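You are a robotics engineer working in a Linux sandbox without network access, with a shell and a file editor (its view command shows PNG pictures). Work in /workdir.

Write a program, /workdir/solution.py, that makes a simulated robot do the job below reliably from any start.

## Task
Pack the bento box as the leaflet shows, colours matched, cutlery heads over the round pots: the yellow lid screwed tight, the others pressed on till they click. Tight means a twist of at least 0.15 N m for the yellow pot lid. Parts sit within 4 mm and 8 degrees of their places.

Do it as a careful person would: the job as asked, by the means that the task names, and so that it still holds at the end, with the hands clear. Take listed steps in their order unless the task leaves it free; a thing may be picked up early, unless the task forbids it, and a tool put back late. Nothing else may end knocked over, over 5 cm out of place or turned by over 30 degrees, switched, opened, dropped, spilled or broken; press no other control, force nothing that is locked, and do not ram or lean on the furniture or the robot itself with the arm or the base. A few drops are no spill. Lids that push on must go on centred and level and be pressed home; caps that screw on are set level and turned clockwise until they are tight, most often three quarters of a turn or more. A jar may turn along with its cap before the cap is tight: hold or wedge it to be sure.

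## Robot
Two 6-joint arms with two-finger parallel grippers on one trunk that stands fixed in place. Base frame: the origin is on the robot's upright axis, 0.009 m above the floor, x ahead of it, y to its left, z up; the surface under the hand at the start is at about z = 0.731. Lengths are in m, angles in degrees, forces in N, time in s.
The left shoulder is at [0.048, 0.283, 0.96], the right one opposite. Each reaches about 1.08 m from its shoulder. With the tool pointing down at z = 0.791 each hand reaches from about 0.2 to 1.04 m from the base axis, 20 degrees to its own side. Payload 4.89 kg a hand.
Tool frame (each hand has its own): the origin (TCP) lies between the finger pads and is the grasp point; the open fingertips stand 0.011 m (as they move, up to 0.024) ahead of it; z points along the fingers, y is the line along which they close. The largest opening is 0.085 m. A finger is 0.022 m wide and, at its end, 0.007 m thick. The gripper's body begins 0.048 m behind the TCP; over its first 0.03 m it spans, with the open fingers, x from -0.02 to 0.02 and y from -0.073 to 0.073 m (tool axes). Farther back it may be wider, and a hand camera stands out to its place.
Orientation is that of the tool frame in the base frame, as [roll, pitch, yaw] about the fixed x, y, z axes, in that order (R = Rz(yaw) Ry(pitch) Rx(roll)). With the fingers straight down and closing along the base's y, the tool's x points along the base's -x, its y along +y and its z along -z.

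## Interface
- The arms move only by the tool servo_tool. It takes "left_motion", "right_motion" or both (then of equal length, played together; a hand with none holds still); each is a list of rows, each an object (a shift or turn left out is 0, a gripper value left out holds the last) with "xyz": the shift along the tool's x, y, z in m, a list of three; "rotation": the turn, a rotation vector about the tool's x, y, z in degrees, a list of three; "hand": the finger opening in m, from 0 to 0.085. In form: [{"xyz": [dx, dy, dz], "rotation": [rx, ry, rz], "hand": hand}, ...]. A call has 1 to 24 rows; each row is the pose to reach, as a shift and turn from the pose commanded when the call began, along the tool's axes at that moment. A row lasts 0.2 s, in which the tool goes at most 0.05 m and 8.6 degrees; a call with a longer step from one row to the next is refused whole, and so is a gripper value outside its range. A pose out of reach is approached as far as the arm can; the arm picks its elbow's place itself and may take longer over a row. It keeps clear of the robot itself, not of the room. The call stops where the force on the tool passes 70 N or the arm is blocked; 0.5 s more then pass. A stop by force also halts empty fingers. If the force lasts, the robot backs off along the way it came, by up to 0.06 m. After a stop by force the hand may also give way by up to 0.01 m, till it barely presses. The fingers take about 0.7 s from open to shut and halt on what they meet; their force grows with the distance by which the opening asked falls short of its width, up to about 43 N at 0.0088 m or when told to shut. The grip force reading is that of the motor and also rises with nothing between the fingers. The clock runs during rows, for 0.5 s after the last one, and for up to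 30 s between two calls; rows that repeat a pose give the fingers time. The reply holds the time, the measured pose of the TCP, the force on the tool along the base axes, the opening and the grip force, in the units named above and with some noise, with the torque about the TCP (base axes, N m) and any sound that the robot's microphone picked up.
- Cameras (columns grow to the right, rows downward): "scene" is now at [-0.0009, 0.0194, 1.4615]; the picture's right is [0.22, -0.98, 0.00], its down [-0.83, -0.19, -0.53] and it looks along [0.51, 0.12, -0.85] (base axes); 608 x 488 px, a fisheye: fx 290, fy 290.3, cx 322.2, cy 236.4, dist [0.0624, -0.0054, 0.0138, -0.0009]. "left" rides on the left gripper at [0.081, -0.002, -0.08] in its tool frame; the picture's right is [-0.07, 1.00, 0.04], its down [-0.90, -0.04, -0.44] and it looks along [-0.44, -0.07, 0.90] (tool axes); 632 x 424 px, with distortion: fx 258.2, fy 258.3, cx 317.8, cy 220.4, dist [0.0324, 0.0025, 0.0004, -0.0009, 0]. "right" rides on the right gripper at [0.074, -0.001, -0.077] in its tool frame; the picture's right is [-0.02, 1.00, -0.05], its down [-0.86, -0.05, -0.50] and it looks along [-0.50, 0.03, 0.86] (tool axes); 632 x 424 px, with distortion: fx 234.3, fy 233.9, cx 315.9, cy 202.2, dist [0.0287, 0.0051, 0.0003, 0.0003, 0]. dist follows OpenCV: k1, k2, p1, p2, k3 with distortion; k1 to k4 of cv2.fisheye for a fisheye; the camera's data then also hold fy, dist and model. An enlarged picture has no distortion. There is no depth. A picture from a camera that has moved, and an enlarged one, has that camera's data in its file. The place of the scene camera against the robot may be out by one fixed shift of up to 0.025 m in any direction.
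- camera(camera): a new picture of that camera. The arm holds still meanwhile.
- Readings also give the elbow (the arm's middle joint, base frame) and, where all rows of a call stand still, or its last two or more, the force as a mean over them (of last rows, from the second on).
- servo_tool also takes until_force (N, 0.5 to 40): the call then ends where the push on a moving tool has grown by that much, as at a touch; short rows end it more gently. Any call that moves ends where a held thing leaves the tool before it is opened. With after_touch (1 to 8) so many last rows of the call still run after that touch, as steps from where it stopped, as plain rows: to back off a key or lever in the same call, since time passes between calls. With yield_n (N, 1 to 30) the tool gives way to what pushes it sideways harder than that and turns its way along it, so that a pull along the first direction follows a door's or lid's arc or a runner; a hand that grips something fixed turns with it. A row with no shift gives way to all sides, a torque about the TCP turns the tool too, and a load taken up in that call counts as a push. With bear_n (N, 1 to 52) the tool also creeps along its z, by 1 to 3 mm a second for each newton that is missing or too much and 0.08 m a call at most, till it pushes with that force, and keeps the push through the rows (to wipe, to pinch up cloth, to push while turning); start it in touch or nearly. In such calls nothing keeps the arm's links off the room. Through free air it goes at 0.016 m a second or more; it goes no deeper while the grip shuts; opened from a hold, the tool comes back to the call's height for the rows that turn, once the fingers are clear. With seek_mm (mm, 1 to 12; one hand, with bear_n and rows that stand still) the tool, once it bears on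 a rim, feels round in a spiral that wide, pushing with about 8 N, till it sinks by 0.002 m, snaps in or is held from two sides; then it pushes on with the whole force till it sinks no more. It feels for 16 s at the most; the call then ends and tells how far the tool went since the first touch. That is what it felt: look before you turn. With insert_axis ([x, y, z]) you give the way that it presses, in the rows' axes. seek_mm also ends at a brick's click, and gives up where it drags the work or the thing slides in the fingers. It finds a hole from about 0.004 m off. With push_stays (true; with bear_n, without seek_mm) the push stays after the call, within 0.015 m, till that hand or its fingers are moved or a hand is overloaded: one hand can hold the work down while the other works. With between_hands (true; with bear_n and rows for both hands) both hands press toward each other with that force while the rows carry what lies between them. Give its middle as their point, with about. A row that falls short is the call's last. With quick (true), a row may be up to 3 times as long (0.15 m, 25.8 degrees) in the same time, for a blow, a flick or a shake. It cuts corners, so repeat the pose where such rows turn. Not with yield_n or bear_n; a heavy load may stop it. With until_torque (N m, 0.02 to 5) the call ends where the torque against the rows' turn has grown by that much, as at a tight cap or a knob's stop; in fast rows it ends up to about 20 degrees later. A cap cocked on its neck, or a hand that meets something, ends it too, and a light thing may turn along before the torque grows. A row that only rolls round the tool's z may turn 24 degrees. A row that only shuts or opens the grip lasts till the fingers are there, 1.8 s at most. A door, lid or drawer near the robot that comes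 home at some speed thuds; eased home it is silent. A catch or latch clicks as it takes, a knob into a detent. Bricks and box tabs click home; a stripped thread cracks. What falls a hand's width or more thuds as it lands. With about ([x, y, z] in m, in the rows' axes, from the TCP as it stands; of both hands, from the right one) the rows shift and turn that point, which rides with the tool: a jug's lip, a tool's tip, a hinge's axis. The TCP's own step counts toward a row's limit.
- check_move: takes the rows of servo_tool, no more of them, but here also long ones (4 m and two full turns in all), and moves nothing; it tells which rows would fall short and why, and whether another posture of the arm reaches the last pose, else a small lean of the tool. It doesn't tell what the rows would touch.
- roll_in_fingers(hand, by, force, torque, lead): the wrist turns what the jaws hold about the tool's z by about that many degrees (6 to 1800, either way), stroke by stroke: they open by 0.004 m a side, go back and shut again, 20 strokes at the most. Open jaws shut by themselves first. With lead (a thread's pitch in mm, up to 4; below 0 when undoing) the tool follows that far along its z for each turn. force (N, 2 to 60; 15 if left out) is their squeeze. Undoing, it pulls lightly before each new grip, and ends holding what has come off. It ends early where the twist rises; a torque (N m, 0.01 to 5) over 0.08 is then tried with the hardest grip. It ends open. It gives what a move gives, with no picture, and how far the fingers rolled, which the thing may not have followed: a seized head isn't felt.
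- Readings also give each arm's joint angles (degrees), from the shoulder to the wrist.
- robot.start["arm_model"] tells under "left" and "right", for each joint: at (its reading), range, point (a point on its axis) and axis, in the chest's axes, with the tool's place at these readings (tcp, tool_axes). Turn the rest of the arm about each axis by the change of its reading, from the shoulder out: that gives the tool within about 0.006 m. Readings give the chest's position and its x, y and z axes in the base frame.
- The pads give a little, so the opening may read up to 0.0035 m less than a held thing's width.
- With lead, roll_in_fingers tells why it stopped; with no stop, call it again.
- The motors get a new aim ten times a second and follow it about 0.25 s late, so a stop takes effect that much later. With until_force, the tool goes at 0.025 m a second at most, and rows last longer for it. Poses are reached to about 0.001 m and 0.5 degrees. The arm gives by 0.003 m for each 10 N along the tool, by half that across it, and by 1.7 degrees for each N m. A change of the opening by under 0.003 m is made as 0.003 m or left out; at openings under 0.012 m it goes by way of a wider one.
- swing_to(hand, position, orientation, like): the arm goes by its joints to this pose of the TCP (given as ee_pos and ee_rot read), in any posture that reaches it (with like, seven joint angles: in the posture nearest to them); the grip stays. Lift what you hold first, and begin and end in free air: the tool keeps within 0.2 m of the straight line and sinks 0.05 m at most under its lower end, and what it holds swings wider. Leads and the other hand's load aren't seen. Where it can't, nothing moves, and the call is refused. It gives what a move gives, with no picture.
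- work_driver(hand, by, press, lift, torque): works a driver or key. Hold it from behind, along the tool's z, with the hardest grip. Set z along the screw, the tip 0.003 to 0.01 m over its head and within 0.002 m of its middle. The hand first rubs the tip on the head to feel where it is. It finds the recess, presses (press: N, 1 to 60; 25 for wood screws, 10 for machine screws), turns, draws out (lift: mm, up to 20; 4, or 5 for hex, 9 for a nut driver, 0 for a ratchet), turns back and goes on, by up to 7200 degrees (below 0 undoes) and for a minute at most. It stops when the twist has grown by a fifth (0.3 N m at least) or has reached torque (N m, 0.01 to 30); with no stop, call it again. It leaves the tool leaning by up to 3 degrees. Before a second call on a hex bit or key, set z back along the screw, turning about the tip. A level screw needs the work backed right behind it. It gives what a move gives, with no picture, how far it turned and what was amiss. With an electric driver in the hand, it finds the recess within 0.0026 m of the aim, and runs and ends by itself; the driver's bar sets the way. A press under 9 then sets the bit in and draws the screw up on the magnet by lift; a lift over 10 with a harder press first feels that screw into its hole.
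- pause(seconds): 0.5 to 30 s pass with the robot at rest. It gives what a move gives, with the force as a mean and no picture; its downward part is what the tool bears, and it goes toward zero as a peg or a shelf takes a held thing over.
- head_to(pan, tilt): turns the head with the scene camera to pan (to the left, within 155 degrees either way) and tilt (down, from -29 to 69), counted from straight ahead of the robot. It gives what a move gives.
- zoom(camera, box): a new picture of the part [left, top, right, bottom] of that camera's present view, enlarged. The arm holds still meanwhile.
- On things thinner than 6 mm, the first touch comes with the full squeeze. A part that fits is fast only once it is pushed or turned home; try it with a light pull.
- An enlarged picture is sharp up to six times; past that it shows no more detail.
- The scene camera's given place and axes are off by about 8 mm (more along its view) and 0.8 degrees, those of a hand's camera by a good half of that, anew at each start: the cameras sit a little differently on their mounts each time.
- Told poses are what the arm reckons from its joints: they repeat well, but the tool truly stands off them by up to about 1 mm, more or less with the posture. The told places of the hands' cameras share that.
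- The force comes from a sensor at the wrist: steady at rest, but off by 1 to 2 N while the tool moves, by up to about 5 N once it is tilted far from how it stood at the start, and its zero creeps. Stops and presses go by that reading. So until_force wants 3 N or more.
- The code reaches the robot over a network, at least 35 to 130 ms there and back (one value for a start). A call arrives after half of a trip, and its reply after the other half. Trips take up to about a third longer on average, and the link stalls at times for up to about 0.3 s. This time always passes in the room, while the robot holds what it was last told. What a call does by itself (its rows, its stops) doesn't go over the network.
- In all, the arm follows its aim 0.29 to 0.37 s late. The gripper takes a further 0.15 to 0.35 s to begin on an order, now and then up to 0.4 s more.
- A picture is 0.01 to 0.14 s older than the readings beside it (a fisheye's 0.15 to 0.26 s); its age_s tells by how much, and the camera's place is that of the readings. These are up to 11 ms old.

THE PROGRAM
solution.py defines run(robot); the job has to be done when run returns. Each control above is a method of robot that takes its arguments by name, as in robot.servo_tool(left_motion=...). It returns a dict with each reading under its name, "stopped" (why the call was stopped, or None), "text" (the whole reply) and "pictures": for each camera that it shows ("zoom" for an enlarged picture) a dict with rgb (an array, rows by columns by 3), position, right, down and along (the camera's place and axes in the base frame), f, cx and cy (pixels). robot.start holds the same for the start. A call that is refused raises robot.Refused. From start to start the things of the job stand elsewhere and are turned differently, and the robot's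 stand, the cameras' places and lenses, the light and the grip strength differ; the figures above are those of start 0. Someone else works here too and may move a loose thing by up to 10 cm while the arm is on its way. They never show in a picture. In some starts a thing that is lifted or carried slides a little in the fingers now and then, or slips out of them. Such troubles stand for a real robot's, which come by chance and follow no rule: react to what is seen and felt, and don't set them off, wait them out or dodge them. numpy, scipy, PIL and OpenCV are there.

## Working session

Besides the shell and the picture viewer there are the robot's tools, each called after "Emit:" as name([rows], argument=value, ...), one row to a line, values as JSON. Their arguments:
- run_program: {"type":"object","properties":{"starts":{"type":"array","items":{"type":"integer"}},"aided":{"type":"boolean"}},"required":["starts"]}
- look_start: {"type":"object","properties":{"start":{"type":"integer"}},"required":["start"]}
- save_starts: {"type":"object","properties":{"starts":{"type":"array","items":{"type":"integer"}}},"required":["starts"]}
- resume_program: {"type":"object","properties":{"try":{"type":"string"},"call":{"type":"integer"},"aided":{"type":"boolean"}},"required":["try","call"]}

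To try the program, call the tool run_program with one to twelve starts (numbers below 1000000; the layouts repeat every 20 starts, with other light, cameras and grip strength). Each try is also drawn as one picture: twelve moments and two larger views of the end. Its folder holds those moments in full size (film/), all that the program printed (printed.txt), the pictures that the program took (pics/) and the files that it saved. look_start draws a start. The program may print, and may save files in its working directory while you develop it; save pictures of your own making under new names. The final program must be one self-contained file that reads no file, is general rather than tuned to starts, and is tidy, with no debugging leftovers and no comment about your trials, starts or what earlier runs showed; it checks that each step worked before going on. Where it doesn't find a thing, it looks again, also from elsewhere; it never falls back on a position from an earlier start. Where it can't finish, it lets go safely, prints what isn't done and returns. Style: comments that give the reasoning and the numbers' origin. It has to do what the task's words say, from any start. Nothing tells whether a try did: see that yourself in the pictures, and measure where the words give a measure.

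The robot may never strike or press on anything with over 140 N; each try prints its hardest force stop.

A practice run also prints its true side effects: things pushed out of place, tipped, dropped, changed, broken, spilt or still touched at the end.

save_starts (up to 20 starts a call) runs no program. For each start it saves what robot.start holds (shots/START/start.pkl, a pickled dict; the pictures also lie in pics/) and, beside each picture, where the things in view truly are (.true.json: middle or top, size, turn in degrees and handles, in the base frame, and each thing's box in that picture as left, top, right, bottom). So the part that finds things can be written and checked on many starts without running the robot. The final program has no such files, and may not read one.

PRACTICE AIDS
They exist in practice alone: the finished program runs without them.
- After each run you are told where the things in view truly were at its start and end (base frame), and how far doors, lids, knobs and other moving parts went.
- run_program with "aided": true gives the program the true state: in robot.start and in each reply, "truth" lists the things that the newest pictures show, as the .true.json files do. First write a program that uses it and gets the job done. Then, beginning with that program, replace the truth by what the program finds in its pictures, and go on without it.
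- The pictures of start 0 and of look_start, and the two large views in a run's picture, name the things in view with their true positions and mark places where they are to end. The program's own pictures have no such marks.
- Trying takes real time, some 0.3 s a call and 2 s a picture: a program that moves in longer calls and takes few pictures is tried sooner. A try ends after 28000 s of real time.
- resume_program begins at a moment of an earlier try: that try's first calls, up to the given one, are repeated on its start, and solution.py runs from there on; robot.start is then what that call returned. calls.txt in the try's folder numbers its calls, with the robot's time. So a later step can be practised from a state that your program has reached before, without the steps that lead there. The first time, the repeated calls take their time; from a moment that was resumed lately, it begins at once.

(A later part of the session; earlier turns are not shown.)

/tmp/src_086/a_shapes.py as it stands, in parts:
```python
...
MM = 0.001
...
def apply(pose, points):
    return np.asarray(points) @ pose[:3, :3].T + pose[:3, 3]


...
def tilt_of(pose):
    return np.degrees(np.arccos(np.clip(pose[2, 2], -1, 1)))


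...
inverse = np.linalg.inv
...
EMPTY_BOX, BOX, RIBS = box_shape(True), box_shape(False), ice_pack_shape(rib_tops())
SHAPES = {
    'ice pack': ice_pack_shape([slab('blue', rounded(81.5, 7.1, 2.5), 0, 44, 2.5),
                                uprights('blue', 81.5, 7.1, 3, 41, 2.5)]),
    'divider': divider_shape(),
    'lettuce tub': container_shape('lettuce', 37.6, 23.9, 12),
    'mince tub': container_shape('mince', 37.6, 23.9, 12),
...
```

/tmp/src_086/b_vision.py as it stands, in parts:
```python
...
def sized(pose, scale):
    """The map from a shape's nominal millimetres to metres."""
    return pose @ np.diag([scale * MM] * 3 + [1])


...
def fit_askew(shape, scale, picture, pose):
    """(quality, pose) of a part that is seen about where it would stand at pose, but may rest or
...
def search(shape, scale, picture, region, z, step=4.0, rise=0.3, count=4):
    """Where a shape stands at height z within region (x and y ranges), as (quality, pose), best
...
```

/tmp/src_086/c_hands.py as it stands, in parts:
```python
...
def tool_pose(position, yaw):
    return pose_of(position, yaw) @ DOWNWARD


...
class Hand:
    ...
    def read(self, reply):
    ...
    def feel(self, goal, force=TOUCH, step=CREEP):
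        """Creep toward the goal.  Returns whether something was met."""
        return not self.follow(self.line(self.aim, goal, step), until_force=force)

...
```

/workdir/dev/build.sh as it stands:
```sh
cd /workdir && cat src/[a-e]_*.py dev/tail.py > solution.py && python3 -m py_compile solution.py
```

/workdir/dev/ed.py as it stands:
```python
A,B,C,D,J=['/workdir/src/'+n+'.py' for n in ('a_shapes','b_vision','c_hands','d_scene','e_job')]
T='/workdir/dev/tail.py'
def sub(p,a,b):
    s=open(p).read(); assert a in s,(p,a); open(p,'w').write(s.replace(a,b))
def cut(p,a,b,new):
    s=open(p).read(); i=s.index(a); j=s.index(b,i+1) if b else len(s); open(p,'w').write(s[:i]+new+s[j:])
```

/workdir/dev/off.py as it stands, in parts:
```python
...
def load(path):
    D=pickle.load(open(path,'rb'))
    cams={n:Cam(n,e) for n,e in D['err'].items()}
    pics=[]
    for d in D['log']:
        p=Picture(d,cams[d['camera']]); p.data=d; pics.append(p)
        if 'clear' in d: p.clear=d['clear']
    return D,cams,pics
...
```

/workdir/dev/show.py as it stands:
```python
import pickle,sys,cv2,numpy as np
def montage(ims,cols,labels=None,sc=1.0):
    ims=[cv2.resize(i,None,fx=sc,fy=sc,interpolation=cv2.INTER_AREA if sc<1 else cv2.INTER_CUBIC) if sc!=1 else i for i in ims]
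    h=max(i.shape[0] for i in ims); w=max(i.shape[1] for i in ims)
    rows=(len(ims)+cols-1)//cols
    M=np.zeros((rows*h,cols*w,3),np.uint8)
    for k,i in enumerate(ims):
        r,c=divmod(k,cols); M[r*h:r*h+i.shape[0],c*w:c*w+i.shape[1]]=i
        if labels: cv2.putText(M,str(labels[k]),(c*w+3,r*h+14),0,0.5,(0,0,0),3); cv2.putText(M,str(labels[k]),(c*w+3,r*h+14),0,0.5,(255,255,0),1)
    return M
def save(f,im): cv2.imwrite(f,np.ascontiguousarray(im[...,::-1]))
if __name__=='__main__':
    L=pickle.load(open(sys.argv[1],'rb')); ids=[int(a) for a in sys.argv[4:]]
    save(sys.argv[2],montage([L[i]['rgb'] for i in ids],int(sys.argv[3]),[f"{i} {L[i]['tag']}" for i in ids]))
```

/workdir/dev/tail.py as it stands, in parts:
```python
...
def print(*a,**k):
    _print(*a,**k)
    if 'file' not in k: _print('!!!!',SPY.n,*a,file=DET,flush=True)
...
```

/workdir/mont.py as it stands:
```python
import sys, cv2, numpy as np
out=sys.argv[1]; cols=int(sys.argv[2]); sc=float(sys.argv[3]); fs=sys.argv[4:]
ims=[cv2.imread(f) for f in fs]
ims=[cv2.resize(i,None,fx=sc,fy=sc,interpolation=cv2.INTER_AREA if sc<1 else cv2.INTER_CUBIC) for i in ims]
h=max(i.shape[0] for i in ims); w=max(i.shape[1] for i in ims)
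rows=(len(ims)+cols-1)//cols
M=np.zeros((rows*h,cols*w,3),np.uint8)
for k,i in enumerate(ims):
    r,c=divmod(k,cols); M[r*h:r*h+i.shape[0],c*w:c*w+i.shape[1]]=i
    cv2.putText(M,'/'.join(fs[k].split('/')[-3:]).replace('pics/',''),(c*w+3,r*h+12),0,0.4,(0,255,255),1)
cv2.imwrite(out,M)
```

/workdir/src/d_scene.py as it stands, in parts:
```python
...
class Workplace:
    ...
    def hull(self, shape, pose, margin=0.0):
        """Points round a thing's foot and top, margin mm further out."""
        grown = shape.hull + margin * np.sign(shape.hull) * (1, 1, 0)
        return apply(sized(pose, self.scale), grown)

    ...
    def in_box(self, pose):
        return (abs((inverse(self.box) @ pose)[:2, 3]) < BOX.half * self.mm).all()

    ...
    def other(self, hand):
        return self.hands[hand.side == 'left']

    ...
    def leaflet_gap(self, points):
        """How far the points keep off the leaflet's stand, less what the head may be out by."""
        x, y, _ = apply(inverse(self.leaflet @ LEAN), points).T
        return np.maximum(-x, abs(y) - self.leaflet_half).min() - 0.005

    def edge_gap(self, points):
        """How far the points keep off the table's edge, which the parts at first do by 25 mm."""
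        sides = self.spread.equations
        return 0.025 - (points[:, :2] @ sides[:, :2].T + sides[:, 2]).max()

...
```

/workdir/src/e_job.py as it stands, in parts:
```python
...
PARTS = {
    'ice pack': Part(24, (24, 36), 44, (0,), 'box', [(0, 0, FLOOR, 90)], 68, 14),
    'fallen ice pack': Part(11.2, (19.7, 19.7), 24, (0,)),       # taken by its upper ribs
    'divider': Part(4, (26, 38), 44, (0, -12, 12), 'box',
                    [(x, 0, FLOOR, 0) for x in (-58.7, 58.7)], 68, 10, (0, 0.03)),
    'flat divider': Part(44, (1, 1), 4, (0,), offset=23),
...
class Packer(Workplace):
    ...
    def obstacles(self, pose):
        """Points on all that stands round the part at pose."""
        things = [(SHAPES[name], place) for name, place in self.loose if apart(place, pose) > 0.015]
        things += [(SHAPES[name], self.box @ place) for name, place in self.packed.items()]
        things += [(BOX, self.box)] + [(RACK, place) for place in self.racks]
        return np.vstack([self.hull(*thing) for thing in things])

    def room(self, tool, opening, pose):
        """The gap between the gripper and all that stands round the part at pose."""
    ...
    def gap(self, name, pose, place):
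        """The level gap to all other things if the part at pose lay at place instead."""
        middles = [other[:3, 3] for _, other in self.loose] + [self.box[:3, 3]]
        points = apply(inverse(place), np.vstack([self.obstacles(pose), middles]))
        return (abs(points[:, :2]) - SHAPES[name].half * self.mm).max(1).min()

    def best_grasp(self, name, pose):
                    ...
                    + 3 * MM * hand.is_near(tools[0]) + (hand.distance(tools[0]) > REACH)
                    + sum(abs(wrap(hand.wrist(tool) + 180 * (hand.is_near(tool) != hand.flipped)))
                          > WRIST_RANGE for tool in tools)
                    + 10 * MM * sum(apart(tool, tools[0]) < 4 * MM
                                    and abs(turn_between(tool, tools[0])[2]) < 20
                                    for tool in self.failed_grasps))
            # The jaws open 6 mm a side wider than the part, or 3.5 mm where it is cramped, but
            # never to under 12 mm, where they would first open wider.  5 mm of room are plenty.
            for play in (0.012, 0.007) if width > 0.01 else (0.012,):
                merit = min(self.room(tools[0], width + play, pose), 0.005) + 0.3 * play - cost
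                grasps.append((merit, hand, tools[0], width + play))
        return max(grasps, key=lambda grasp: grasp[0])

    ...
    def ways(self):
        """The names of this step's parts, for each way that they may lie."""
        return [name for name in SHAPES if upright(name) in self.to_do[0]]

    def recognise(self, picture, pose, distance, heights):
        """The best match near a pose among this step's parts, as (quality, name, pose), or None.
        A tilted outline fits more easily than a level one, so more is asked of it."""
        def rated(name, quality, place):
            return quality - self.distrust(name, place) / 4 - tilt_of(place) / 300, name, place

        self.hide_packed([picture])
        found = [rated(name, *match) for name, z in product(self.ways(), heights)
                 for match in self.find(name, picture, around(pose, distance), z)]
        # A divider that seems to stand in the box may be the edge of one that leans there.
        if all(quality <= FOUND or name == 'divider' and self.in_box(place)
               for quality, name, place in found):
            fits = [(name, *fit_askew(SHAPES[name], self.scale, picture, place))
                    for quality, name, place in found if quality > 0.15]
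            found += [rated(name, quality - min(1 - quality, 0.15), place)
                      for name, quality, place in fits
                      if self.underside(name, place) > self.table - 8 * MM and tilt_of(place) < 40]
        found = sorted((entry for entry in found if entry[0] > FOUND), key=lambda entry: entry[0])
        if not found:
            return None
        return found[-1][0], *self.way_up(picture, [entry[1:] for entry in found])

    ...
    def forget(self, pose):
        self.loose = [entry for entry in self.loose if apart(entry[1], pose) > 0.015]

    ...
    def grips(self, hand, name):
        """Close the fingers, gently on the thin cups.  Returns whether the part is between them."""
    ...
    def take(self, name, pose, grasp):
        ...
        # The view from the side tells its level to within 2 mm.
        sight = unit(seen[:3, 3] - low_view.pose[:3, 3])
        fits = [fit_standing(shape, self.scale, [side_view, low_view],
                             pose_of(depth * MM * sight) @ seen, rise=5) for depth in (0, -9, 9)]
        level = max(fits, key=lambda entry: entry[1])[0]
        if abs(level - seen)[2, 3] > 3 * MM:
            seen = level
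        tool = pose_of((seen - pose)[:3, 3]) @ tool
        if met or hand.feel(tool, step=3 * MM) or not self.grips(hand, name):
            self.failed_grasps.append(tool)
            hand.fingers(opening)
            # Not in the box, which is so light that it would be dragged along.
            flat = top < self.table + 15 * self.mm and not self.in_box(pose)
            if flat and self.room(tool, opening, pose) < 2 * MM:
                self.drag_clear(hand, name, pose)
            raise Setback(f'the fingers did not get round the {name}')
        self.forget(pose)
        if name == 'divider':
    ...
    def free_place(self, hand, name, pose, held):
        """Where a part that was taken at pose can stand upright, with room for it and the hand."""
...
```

```bash
cd /workdir && P=runs/089_start256/dbg; python3 mont.py /tmp/m.png 2 0.9 $P/093.jpg $P/107.jpg $P/121.jpg $P/160.jpg
```

```text
(no output)
```

View /tmp/m.png

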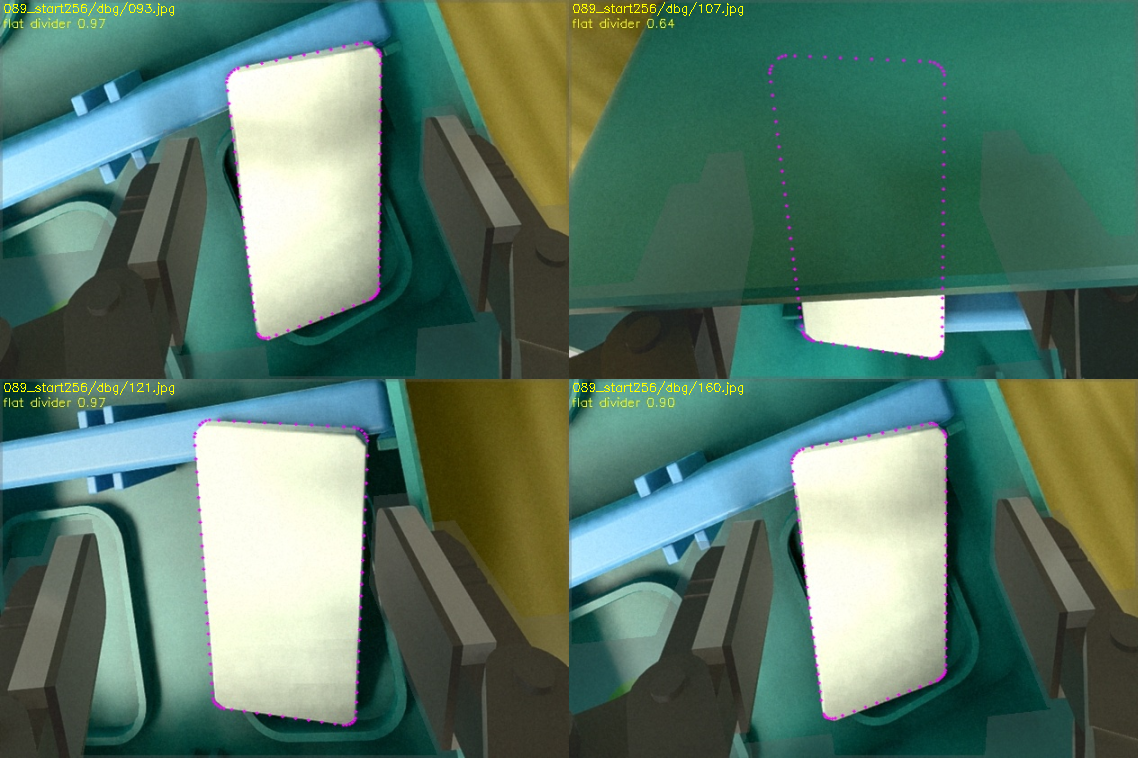

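```bash
cd /workdir && python3 - <<'E'
exec(open('/workdir/dev/ed.py').read())
sub(J,'''        if met or hand.feel(tool, step=3 * MM) or not self.grips(hand, name):
''','''        # A finger that brushes the box's wall stops the hand, though the box gives way to it.
        tries = 3 if self.in_box(pose) else 0 if met else 1
        if all(hand.feel(tool, step=3 * MM) for _ in range(tries)) or not self.grips(hand, name):
''')
sub(J,'''            for play in (0.012, 0.007) if width > 0.01 else (0.012,):
''','''            plays = (0.012, 0.007) if lean is leans[0] else (0.007,)
            for play in plays if width > 0.01 else (0.012,):
''')
E
awk 'length>100' src/*.py; sh dev/build.sh
```

```text
(no output)
```

Emit:
resume_program(try="086_start256", call=99)

```text
start 256: the program ran to its end; ended at 480 s after 136 calls; force stops 0; side effects: none; picture: runs/090_start256/film.png
truly, at the start (base frame, m): bento box middle [0.516, 0.04, 0.768], turned 79.0 degrees; ice pack middle [0.667, -0.011, 0.754], turned -172.0 degrees; divider middle [0.641, -0.17, 0.759], turned 97.0 degrees; divider middle [0.678, -0.165, 0.759], turned 97.0 degrees; lettuce tub middle [0.388, -0.131, 0.751], turned -82.0 degrees; mince tub middle [0.846, -0.26, 0.751], turned -160.0 degrees; salsa pot middle [0.556, -0.26, 0.751], turned -98.0 degrees; dressing pot middle [0.454, -0.427, 0.751], turned 109.0 degrees; travel fork middle [0.389, 0.484, 0.736], turned -70.0 degrees; travel spoon middle [0.396, 0.198, 0.736], turned -84.0 degrees; cutlery rest middle [0.486, 0.314, 0.738], turned -95.0 degrees; green tub lid middle [0.484, -0.185, 0.737], turned -103.0 degrees; brown tub lid middle [0.674, -0.33, 0.737], turned -47.0 degrees; red pot lid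 middle [0.507, -0.354, 0.737], turned -93.0 degrees; yellow pot lid middle [0.58, -0.177, 0.737], turned -151.0 degrees; bento lid middle [0.663, 0.387, 0.75], turned -94.0 degrees
truly, at the end (base frame, m): bento box middle [0.518, 0.043, 0.768], turned 80.0 degrees; ice pack middle [0.519, 0.043, 0.758], turned -100.0 degrees; divider middle [0.642, -0.17, 0.759], turned 97.0 degrees; divider middle [0.508, -0.016, 0.758], turned 80.0 degrees; lettuce tub middle [0.388, -0.131, 0.751], turned -82.0 degrees; mince tub middle [0.846, -0.26, 0.751], turned -160.0 degrees; salsa pot middle [0.556, -0.26, 0.751], turned -98.0 degrees; dressing pot middle [0.454, -0.427, 0.751], turned 109.0 degrees; travel fork middle [0.389, 0.484, 0.736], turned -70.0 degrees; travel spoon middle [0.396, 0.198, 0.736], turned -84.0 degrees; cutlery rest middle [0.486, 0.314, 0.738], turned -95.0 degrees; green tub lid middle [0.484, -0.185, 0.737], turned -103.0 degrees; brown tub lid middle [0.674, -0.33, 0.737], turned -47.0 degrees; red pot lid middle [0.507, -0.354, 0.737], turned -93.0 degrees; yellow pot lid middle [0.58, -0.177, 0.737], turned -151.0 degrees; bento lid middle [0.663, 0.387, 0.75], turned -94.0 degrees
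the divider has to be set down for another grasp
the fingers did not get round the divider
the fingers did not get round the divider
the divider is no longer where it was seen
left: [['lettuce tub', 'mince tub', 'salsa pot', 'dressing pot'], ['green lid', 'brown lid', 'red lid', 'yellow lid'], ['cutlery rest'], ['spoon', 'fork'], ['box lid']] calls 218 cpu 9
```

```bash
cd /workdir && grep -E '^(==|!!!!)|feel<take|fit take|grips' runs/090_start256/detail.txt | cut -c1-170 | sed -n 1,24p
```

```text
== approach flat divider [550.3 -14.4 759.6] 67.4 merit -4.0 room -3.2
92 r feel<take 13 {'until_force': 4.0} p [553.3 0.0 796.7] [170.8 -23.6 65.1] F [0.2 0.6 -1.7] T [-0.02 0.01 -0.05] w 52.4/0 stopped in row 13 
    93 fit take flat divider 1.00 d [1.7 -1.0 0.0] [-0.0 0.0 -0.3] at [551.9 -13.3 760.2] 67.2
    90 fit take flat divider 0.76 d [-1.3 -0.4 -1.3] [0.0 0.0 -0.0] at [551.8 -14.0 758.5] 67.2
    90 fit take flat divider 0.76 d [-7.6 -2.2 -7.3] [0.0 -0.0 -0.0] at [551.8 -14.0 758.6] 67.2
    90 fit take flat divider 0.76 d [5.0 1.5 4.8] [0.0 -0.0 -0.0] at [551.8 -14.0 758.5] 67.2
96 r fingers<grips<take 2  p [555.5 1.8 784.0] [171.0 -24.0 65.0] F [-0.2 0.6 -1.3] T [-0.04 -0.02 -0.04] w 42.8/39 
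104 l fingers<grips<hand_over<bring_in 2  p [525.7 39.0 1039.3] [173.7 -19.0 -148.2] F [-1.4 3.2 0.6] T [0.04 -0.04 -0.03] w 4.3/36 
== free [660.0 420.0 730.7] -180
110 l fingers<grips<set_aside<bring_in 2  p [449.8 420.1 1130.4] [-180.0 0.3 -180.0] F [-0.2 -0.8 0.1] T [0.13 -0.03 0.00] w 4.1/36 
== lower divider False off [-2.7 -0.3 -37.8] [0.0 0.0 -0.0]
!!!! 138 the divider has to be set down for another grasp
== approach divider [666.3 416.8 730.7] -0.1 merit 8.6 room 63.9
148 l feel<take 9 {'until_force': 4.0} p [666.4 416.5 804.2] [180.0 0.1 179.9] F [-0.1 -0.5 0.4] T [0.07 -0.02 -0.01] w 16.0/0 
    149 fit take divider 0.67 d [1.5 -1.2 0.0] [0.0 0.0 -1.4] at [667.8 415.5 730.7] -1.5
    146 fit take divider 0.31 d [-0.0 -0.0 0.1] [0.0 0.0 0.0] at [667.7 415.5 730.8] -1.5
    146 fit take divider 0.29 d [3.3 -0.2 -4.0] [0.0 0.0 0.1] at [666.9 415.9 734.6] -1.4
    146 fit take divider 0.31 d [-4.2 0.5 8.0] [0.0 0.0 0.0] at [667.8 415.5 730.7] -1.5
!!!! 151 the fingers did not get round the divider
== approach divider [668.7 416.3 730.7] -0.9 merit 7.6 room 64.6
161 l feel<take 9 {'until_force': 4.0} p [656.6 416.6 804.2] [180.0 -0.3 179.2] F [0.5 -0.5 0.4] T [0.07 0.08 0.01] w 16.4/0 
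    162 fit take divider 0.53 d [2.7 -1.3 0.0] [0.0 0.0 -0.7] at [671.4 415.0 730.7] -1.6
    159 fit take divider 0.31 d [-1.3 0.5 4.4] [0.0 0.0 0.1] at [670.1 415.5 735.1] -1.5
    159 fit take divider 0.30 d [2.3 0.2 0.1] [0.0 0.0 0.2] at [669.0 415.7 738.5] -1.4
```

```bash
cd /workdir && python3 - <<'E'
exec(open('/workdir/dev/ed.py').read())
sub(J,'''        middles = [other[:3, 3] for _, other in self.loose] + [self.box[:3, 3]]
        points = apply(inverse(place), np.vstack([self.obstacles(pose), middles]))
''','''        things = [(SHAPES[other], spot) for other, spot in self.loose] + [(BOX, self.box)]
        insides = [apply(sized(spot, self.scale), shape.hull * share)
                   for shape, spot in things for share in (0, 1 / 3, 2 / 3)]
        points = apply(inverse(place), np.vstack([self.obstacles(pose), *insides]))
''')
E
awk 'length>100' src/*.py; sh dev/build.sh; cat dev/fpc.py | head -50
```

```text
exec(open('/workdir/dev/off.py').read())
N,O=(pickle.load(open(f'/tmp/{k}.pkl','rb')) for k in ('new','old'))
def s(r,t): return '-' if r is None else '%s %.2f %s t%.0f'%(r[1],r[0],f1(1000*(r[2][:3,3]-(0,0,t)),0),tilt_of(r[2]))
for a,b in zip(N,O):
    if s(a[3],0)!=s(b[3],0): print(a[0][:3]+a[0][9:],a[1],'new',s(a[3],a[5]),'| old',s(b[3],a[5]))
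```

Emit:
resume_program(try="086_start256", call=99)

```text
start 256: the program ran to its end; ended at 384 s after 65 calls; force stops 0; side effects: none; picture: runs/091_start256/film.png
truly, at the start (base frame, m): bento box middle [0.516, 0.04, 0.768], turned 79.0 degrees; ice pack middle [0.667, -0.011, 0.754], turned -172.0 degrees; divider middle [0.641, -0.17, 0.759], turned 97.0 degrees; divider middle [0.678, -0.165, 0.759], turned 97.0 degrees; lettuce tub middle [0.388, -0.131, 0.751], turned -82.0 degrees; mince tub middle [0.846, -0.26, 0.751], turned -160.0 degrees; salsa pot middle [0.556, -0.26, 0.751], turned -98.0 degrees; dressing pot middle [0.454, -0.427, 0.751], turned 109.0 degrees; travel fork middle [0.389, 0.484, 0.736], turned -70.0 degrees; travel spoon middle [0.396, 0.198, 0.736], turned -84.0 degrees; cutlery rest middle [0.486, 0.314, 0.738], turned -95.0 degrees; green tub lid middle [0.484, -0.185, 0.737], turned -103.0 degrees; brown tub lid middle [0.674, -0.33, 0.737], turned -47.0 degrees; red pot lid middle [0.507, -0.354, 0.737], turned -93.0 degrees; yellow pot lid middle [0.58, -0.177, 0.737], turned -151.0 degrees; bento lid middle [0.663, 0.387, 0.75], turned -94.0 degrees
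truly, at the end (base frame, m): bento box middle [0.519, 0.041, 0.768], turned 80.0 degrees; ice pack middle [0.519, 0.042, 0.758], turned -100.0 degrees; divider middle [0.509, -0.017, 0.758], turned -100.0 degrees; divider middle [0.56, -0.014, 0.763], turned -118.0 degrees; lettuce tub middle [0.388, -0.131, 0.751], turned -82.0 degrees; mince tub middle [0.846, -0.26, 0.751], turned -160.0 degrees; salsa pot middle [0.556, -0.26, 0.751], turned -98.0 degrees; dressing pot middle [0.454, -0.427, 0.751], turned 109.0 degrees; travel fork middle [0.389, 0.484, 0.736], turned -70.0 degrees; travel spoon middle [0.396, 0.198, 0.736], turned -84.0 degrees; cutlery rest middle [0.486, 0.314, 0.738], turned -95.0 degrees; green tub lid middle [0.484, -0.185, 0.737], turned -103.0 degrees; brown tub lid middle [0.674, -0.33, 0.737], turned -47.0 degrees; red pot lid middle [0.507, -0.354, 0.737], turned -93.0 degrees; yellow pot lid middle [0.58, -0.177, 0.737], turned -151.0 degrees; bento lid middle [0.663, 0.387, 0.75], turned -94.0 degrees
the flat divider slipped in the fingers
the divider is not where it was seen
left: [['lettuce tub', 'mince tub', 'salsa pot', 'dressing pot'], ['green lid', 'brown lid', 'red lid', 'yellow lid'], ['cutlery rest'], ['spoon', 'fork'], ['box lid']] calls 147 cpu 58
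```

```bash
cd /workdir && grep -E '^(==|!!!!)' runs/091_start256/detail.txt | cut -c1-170 | sed -n 1,24p
```

```text
== approach flat divider [550.3 -14.4 759.5] 67.4 merit -4.5 room -3.7
!!!! 100 the flat divider slipped in the fingers
!!!! 109 the divider is not where it was seen
== approach divider [641.8 -169.5 736.3] 96.7 merit 8.2 room 57.6
== held divider seen [0.0 -0.0 0.8] tilt 0.0
== lower divider True off [-0.4 0.1 -0.7] [0.0 -0.1 0.1]
==== state 146 left [['lettuce tub', 'mince tub', 'salsa pot', 'dressing pot']] cpu 58
!!!! 147 left: [['lettuce tub', 'mince tub', 'salsa pot', 'dressing pot'], ['green lid', 'brown lid', 'red lid', 'yellow lid'], ['cutlery rest'], ['spoon', 'fork'], ['box
```

```bash
cd /workdir && sed -n '/^== approach flat/,/^!!!! 109/p' runs/091_start256/detail.txt | cut -c1-180 | awk '!/askew/ || $4=="divider" || $5>0.8' | uniq | head -70; P=runs/091_start256/dbg; ls $P/10*.jpg;  python3 mont.py /tmp/m.png 3 0.7 $P/093.jpg $(ls $P/10*.jpg | head -5)
```

```text
== approach flat divider [550.3 -14.4 759.5] 67.4 merit -4.5 room -3.7
89 r move<take 10  p [556.7 -3.9 848.2] [-180.0 0.0 126.4] F [0.1 -1.3 0.1] T [0.19 0.02 -0.01] w 85.3/0 
91 r move<take 14  p [553.2 0.0 847.6] [170.8 -24.0 65.1] F [-0.2 1.5 -0.7] T [-0.15 -0.01 -0.10] w 52.4/0 
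92 r feel<take 13 {'until_force': 4.0} p [553.2 -0.6 795.6] [170.8 -23.9 65.1] F [0.0 0.9 -2.0] T [-0.03 -0.03 -0.06] w 52.4/0 stopped in row 13 
    93 fit take flat divider 0.78 d [0.6 -2.3 0.0] [-0.0 -0.0 -1.6] at [552.6 -14.7 759.5] 66.0
    90 fit take flat divider 0.56 d [-1.6 -0.7 -2.2] [-0.0 0.0 -0.1] at [552.8 -15.5 756.8] 65.9
    90 fit take flat divider 0.56 d [-7.9 -2.8 -8.2] [-0.0 0.0 -0.1] at [552.8 -15.4 756.9] 65.9
    90 fit take flat divider 0.57 d [4.5 1.3 3.8] [-0.0 0.0 -0.1] at [552.8 -15.5 756.6] 65.9
94 r feel<<genexpr><take 5 {'until_force': 4.0} p [555.7 0.4 782.8] [170.8 -23.9 65.1] F [-0.8 1.5 -0.8] T [-0.12 0.01 -0.06] w 52.4/0 
95 r fingers<grips<take 2  p [556.4 0.6 782.9] [170.7 -23.9 65.1] F [0.1 1.1 -1.2] T [-0.10 0.03 -0.06] w 42.8/39 
96 r move<rise<lift 5  p [556.4 0.5 802.9] [170.7 -23.9 65.1] F [-0.2 1.1 -1.4] T [-0.10 -0.01 -0.08] w 31.2/0 stopped in row 5 (right hand): the held thing left the tool; the comm
97 r fingers<grips<set_aside<bring_in 2  p [556.4 0.5 802.9] [170.7 -23.9 65.1] F [-0.2 1.2 -1.4] T [-0.10 -0.02 -0.08] w 34.0/0 
98 r fingers<let_go<set_aside<bring_in 2  p [556.4 0.5 802.9] [170.7 -23.9 65.1] F [0.1 1.2 -1.4] T [-0.10 0.02 -0.07] w 48.0/0 
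99 r move<withdraw<let_go 5  p [551.7 -4.0 816.4] [170.7 -23.9 65.1] F [0.0 0.4 -1.9] T [0.04 -0.01 -0.05] w 48.0/0 
100 r move<rise<withdraw 4  p [551.3 -4.3 847.5] [170.7 -23.9 65.1] F [-0.5 0.8 -1.3] T [-0.04 -0.05 -0.09] w 48.0/0 
!!!! 100 the flat divider slipped in the fingers
101 r move<withdraw 5  p [546.9 -8.2 861.2] [170.7 -23.9 65.1] F [0.5 1.6 -1.2] T [-0.15 0.07 -0.09] w 48.0/0 
102 r move<rise<withdraw 2  p [547.1 -8.2 870.9] [170.7 -23.9 65.2] F [0.0 0.9 -1.1] T [-0.07 0.00 -0.07] w 48.0/0 
103 r move<travel<approach 24  p [551.6 -13.3 887.6] [177.7 -6.2 -161.0] F [0.7 -1.8 -1.5] T [0.26 0.13 -0.03] w 85.3/0 
104 r move<travel<approach 10  p [552.1 -15.0 888.0] [-179.7 -0.2 -114.0] F [-0.5 -1.5 -0.2] T [0.22 -0.05 -0.01] w 85.3/0 
    105 search divider [0.56 0.56 0.50 0.50 0.44 0.24] [550.6 -19.0 760.0] 78.4
    105 search flat divider [0.46 0.45 0.45 0.27] [565.1 -5.0 759.4] 60.1
    105 askew divider 0.76 [549.3 -4.3 757.4] tilt 58
    105 askew divider 0.75 [545.5 -1.1 756.6] tilt 68
    105 askew divider 0.82 [555.8 -9.8 752.5] tilt 17
    105 askew divider 0.64 [544.5 -17.1 776.4] tilt 53
    105 askew flat divider 0.97 [559.8 -14.2 762.6] tilt 26
    105 askew flat divider 0.97 [559.8 -14.2 762.5] tilt 26
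    105 askew flat divider 0.97 [559.8 -14.2 762.6] tilt 26
106 r move<travel<approach 24  p [567.5 -6.0 852.6] [-179.9 -0.1 87.0] F [0.1 -0.9 0.4] T [0.13 0.02 0.02] w 85.3/0 
107 r move<travel<approach 5  p [569.3 -5.3 847.7] [-179.9 -0.1 66.5] F [0.3 -0.8 0.2] T [0.13 0.06 0.01] w 85.3/0 
    108 search divider [0.49 0.46 0.43 0.32 0.21 0.21] [573.3 -13.5 762.7] 59.6
    108 askew flat divider 0.62 [560.7 -13.8 757.5] tilt 24
    109 search divider [0.46 0.45 0.44 0.38 0.32 0.23] [522.0 51.3 762.3] 79.6
    109 search flat divider [0.44 0.43 0.43 0.30 0.29 0.09] [474.3 -139.2 762.8] 169.6
    109 askew divider 0.68 [542.2 25.6 793.0] tilt 16
    109 askew divider 0.59 [522.3 53.6 774.1] tilt 14
!!!! 109 the divider is not where it was seen
runs/091_start256/dbg/105.jpg
runs/091_start256/dbg/108.jpg
runs/091_start256/dbg/109.jpg
```

View /tmp/m.png

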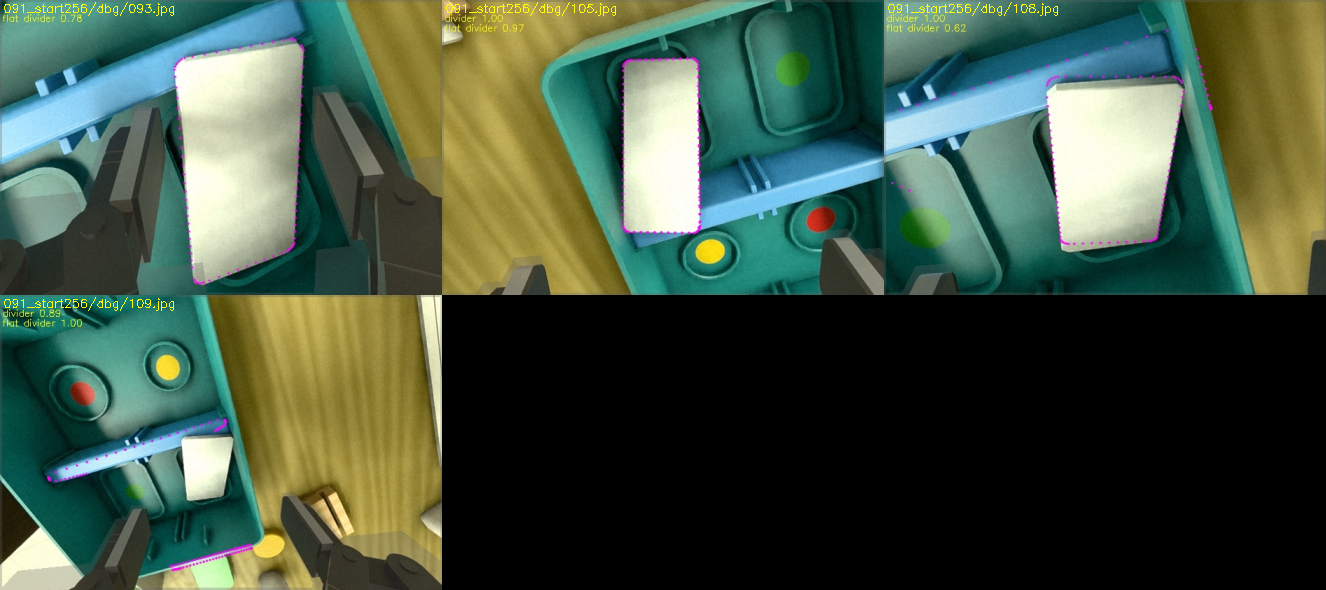

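```bash
cd /workdir && grep -n "def fit_askew" -A22 src/b_vision.py; python3 - <<'E'
exec(open('/workdir/dev/ed.py').read())
sub(J,'''            fits = [(name, *fit_askew(SHAPES[name], self.scale, picture, place))
                    for quality, name, place in found if quality > 0.15]
''','''            guesses = [entry[1:] for entry in found if entry[0] > 0.15]
            guesses += [(name, pose) for name in self.ways() if tilt_of(pose) > 3]
            fits = [(name, *fit_askew(SHAPES[name], self.scale, picture, place))
                    for name, place in guesses]
''')
E
sed -i 's/"only":\["divider"\]/"only":["divider","divider"]/' dev/cfg.json; sed -i 's/tries<8/tries<12/' dev/x_n.py; awk 'length>100' src/*.py; sh dev/build.sh
```

```text
219:def fit_askew(shape, scale, picture, pose):
220-    """(quality, pose) of a part that is seen about where it would stand at pose, but may rest or
221-    lean on something.  Poses are scattered round the best ones so far, ever more closely."""
222-    random = np.random.default_rng(0)
223-    middle = pose_of(shape.height / 2 * scale * MM * UP)
224-    poses = (pose @ middle)[None]
225-    view = unit(poses[0, :3, 3] - picture.pose[:3, 3])
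226-    for spread in (16, 10, 6, 4, 2):    # in degrees and mm; the depth is the least certain
227-        poses = random.choice(poses, 2000)
228-        shift, depth, turn = (random.normal(0, spread, (len(poses), k)) for k in (3, 1, 3))
229-        poses[:, :3, 3] += (shift / 2 + 1.5 * depth * view) * MM
230-        poses[:, :3, :3] = Rotation.from_rotvec(turn, degrees=True).as_matrix() @ poses[:, :3, :3]
231-        scores = contour_match(shape, scale, picture, poses @ inverse(middle), 0.6 * spread, 70)
232-        poses = poses[np.argsort(-scores)[:20]]
233-    fits = [fit_pose(shape, scale, [picture], guess, (8, 8, 8), (8, 8, 8 if shape.symmetry else 0),
234-                     3.0) for guess in (pose, *poses[:3] @ inverse(middle))]
235-    pose, support = max(fits, key=lambda entry: entry[1])
236-    return support * colour_match(shape, scale, picture, pose), pose
237-
238-
239-def coloured_poses(shape, scale, picture, region, z, step):
240-    """Those of a grid of standing poses at which most of each patch shows its colour."""
241-    pad = int(np.linalg.norm(shape.half) * scale / step) + 1
```

Emit:
resume_program(try="086_start256", call=99)

```text
start 256: the program ran to its end; ended at 471 s after 104 calls; force stops 0; side effects: none; picture: runs/092_start256/film.png
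truly, at the start (base frame, m): bento box middle [0.516, 0.04, 0.768], turned 79.0 degrees; ice pack middle [0.667, -0.011, 0.754], turned -172.0 degrees; divider middle [0.641, -0.17, 0.759], turned 97.0 degrees; divider middle [0.678, -0.165, 0.759], turned 97.0 degrees; lettuce tub middle [0.388, -0.131, 0.751], turned -82.0 degrees; mince tub middle [0.846, -0.26, 0.751], turned -160.0 degrees; salsa pot middle [0.556, -0.26, 0.751], turned -98.0 degrees; dressing pot middle [0.454, -0.427, 0.751], turned 109.0 degrees; travel fork middle [0.389, 0.484, 0.736], turned -70.0 degrees; travel spoon middle [0.396, 0.198, 0.736], turned -84.0 degrees; cutlery rest middle [0.486, 0.314, 0.738], turned -95.0 degrees; green tub lid middle [0.484, -0.185, 0.737], turned -103.0 degrees; brown tub lid middle [0.674, -0.33, 0.737], turned -47.0 degrees; red pot lid middle [0.507, -0.354, 0.737], turned -93.0 degrees; yellow pot lid middle [0.58, -0.177, 0.737], turned -151.0 degrees; bento lid middle [0.663, 0.387, 0.75], turned -94.0 degrees
truly, at the end (base frame, m): bento box middle [0.519, 0.042, 0.768], turned 80.0 degrees; ice pack middle [0.519, 0.043, 0.758], turned -100.0 degrees; divider middle [0.509, -0.017, 0.758], turned -100.0 degrees; divider middle [0.53, 0.101, 0.758], turned 80.0 degrees; lettuce tub middle [0.388, -0.131, 0.751], turned -82.0 degrees; mince tub middle [0.846, -0.26, 0.751], turned -160.0 degrees; salsa pot middle [0.556, -0.26, 0.751], turned -98.0 degrees; dressing pot middle [0.454, -0.427, 0.751], turned 109.0 degrees; travel fork middle [0.389, 0.484, 0.736], turned -70.0 degrees; travel spoon middle [0.396, 0.198, 0.736], turned -84.0 degrees; cutlery rest middle [0.486, 0.314, 0.738], turned -95.0 degrees; green tub lid middle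 [0.484, -0.185, 0.737], turned -103.0 degrees; brown tub lid middle [0.674, -0.33, 0.737], turned -47.0 degrees; red pot lid middle [0.507, -0.354, 0.737], turned -93.0 degrees; yellow pot lid middle [0.58, -0.177, 0.737], turned -151.0 degrees; bento lid middle [0.663, 0.387, 0.75], turned -94.0 degrees
the divider has to be set down for another grasp
left: [['lettuce tub', 'mince tub', 'salsa pot', 'dressing pot'], ['green lid', 'brown lid', 'red lid', 'yellow lid'], ['cutlery rest'], ['spoon', 'fork'], ['box lid']] calls 186 cpu 49
```

```bash
cd /workdir && grep -E '^(==|!!!!)' runs/092_start256/detail.txt | cut -c1-170 | sed -n 1,30p
```

```text
== approach flat divider [550.3 -14.4 759.4] 67.4 merit -4.6 room -3.8
== free [640.0 220.0 730.7] -180
== lower divider True off [-0.6 -0.7 -4.2] [-0.1 0.2 -0.1]
!!!! 118 the divider has to be set down for another grasp
== approach divider [637.5 217.7 730.7] 0.4 merit 8.6 room 30.6
== held divider seen [0.0 -0.1 6.8] tilt 0.4
== lower divider True off [0.1 -0.4 1.9] [-0.1 0.2 0.2]
==== state 150 left [['divider']] cpu 8
== approach divider [642.0 -169.4 736.3] 96.7 merit 8.2 room 58.0
== held divider seen [-0.1 0.3 3.4] tilt 0.1
== lower divider True off [-0.7 0.2 -0.2] [0.0 -0.1 -0.2]
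==== state 185 left [['lettuce tub', 'mince tub', 'salsa pot', 'dressing pot']] cpu 49
!!!! 186 left: [['lettuce tub', 'mince tub', 'salsa pot', 'dressing pot'], ['green lid', 'brown lid', 'red lid', 'yellow lid'], ['cutlery rest'], ['spoon', 'fork'], ['box
```

```bash
cd /workdir && cat > /tmp/free.py <<'E'
exec(open('/workdir/dev/off.py').read())
import os,re
from multiprocessing import Pool
class R:
    def __init__(s,start): s.start=start
seen={}
for d in sorted(glob.glob('/workdir/runs/0[678]*_start*/state')):
    n=int(re.search(r'start(\d+)',d).group(1))
    fs=sorted(glob.glob(d+'/*.pkl'),key=lambda f:int(os.path.basename(f)[:-4]))
    if len(fs)>=15: seen[n%20]=fs
def one(k):
    fs=seen[k]; S0=pickle.load(open(fs[0],'rb')); out=[]
    for name in ('divider','salsa pot','green lid','spoon'):
        S=next(S for S in (pickle.load(open(f,'rb')) for f in fs) if name in S['d']['to_do'][0])
        w=Packer(R(S['start'])); w.__dict__.update(S['d'])
        w.spread=ConvexHull(np.vstack([w.hull(SHAPES[n],p)[:,:2] for n,p in S0['d']['loose'] if n!='divider']+[w.hull(BOX,S0['d']['box'])[:,:2]]))
        p=next((p for n,p in w.loose if n==name),None)
        if p is not None: w.forget(p)
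        for h in w.hands:
            held=inverse(tool_pose((0,0,PARTS[name].tips[1]*w.mm+0.02),0)); pose=h.parking@held
            pl=w.free_place(h,name,pose,held); hull=w.hull(SHAPES[name],pl)
            out.append('%3.0f'%(1000*min(w.gap(name,pose,pl),w.room(pl@inverse(held),0.085,pose),w.leaflet_gap(hull),w.edge_gap(hull))))
        out.append('|')
    return k,' '.join(out)
with Pool(4) as P:
    for k,o in P.map(one,sorted(seen)): print(k,o)
E
OMP_NUM_THREADS=1 timeout 550 python3 /tmp/free.py
```

```text
0  25  26 |  26  35 |  28  28 |  13  38 |
1  21  29 |  21  28 |   9  25 |  30  29 |
2  28  27 |  26  41 |  21  31 |  29  38 |
3  16  30 |  15  35 |   2  32 |  11  49 |
4  26  30 |  26  30 |   9  27 |  26  28 |
5  26  32 |  28  29 |  12  29 |  28  31 |
6  29  26 |  28  29 |  35  32 |  25  38 |
7  25  32 |  27  30 |  26  44 |  20  36 |
8  22  26 |  26  29 |  13  29 |  20  32 |
9  23  29 |  30  25 |  34  27 |  26  31 |
10  22  30 |  22  25 |  19  28 |  29  69 |
11  25  27 |  29  25 |  34  29 |  27  31 |
12  19  25 |  22  32 |  17  27 |  25  25 |
13  25  29 |  26  31 |  26  31 |  26  32 |
14  39  29 |  24  27 |  31  27 |  22  36 |
15  43  27 |  25  31 |  26  30 |  30  37 |
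16  32  24 |  40  27 |  30  26 |  30  28 |
17  24  27 |  21  30 |  27  48 |  29  39 |
18  27  26 |  27  29 |  20  28 |  25  25 |
19  25  28 |  25  29 |  30  90 |  26  56 |
```

```bash
cd /workdir && cp -r src /tmp/src_093 && sh dev/build.sh
```

```text
(no output)
```

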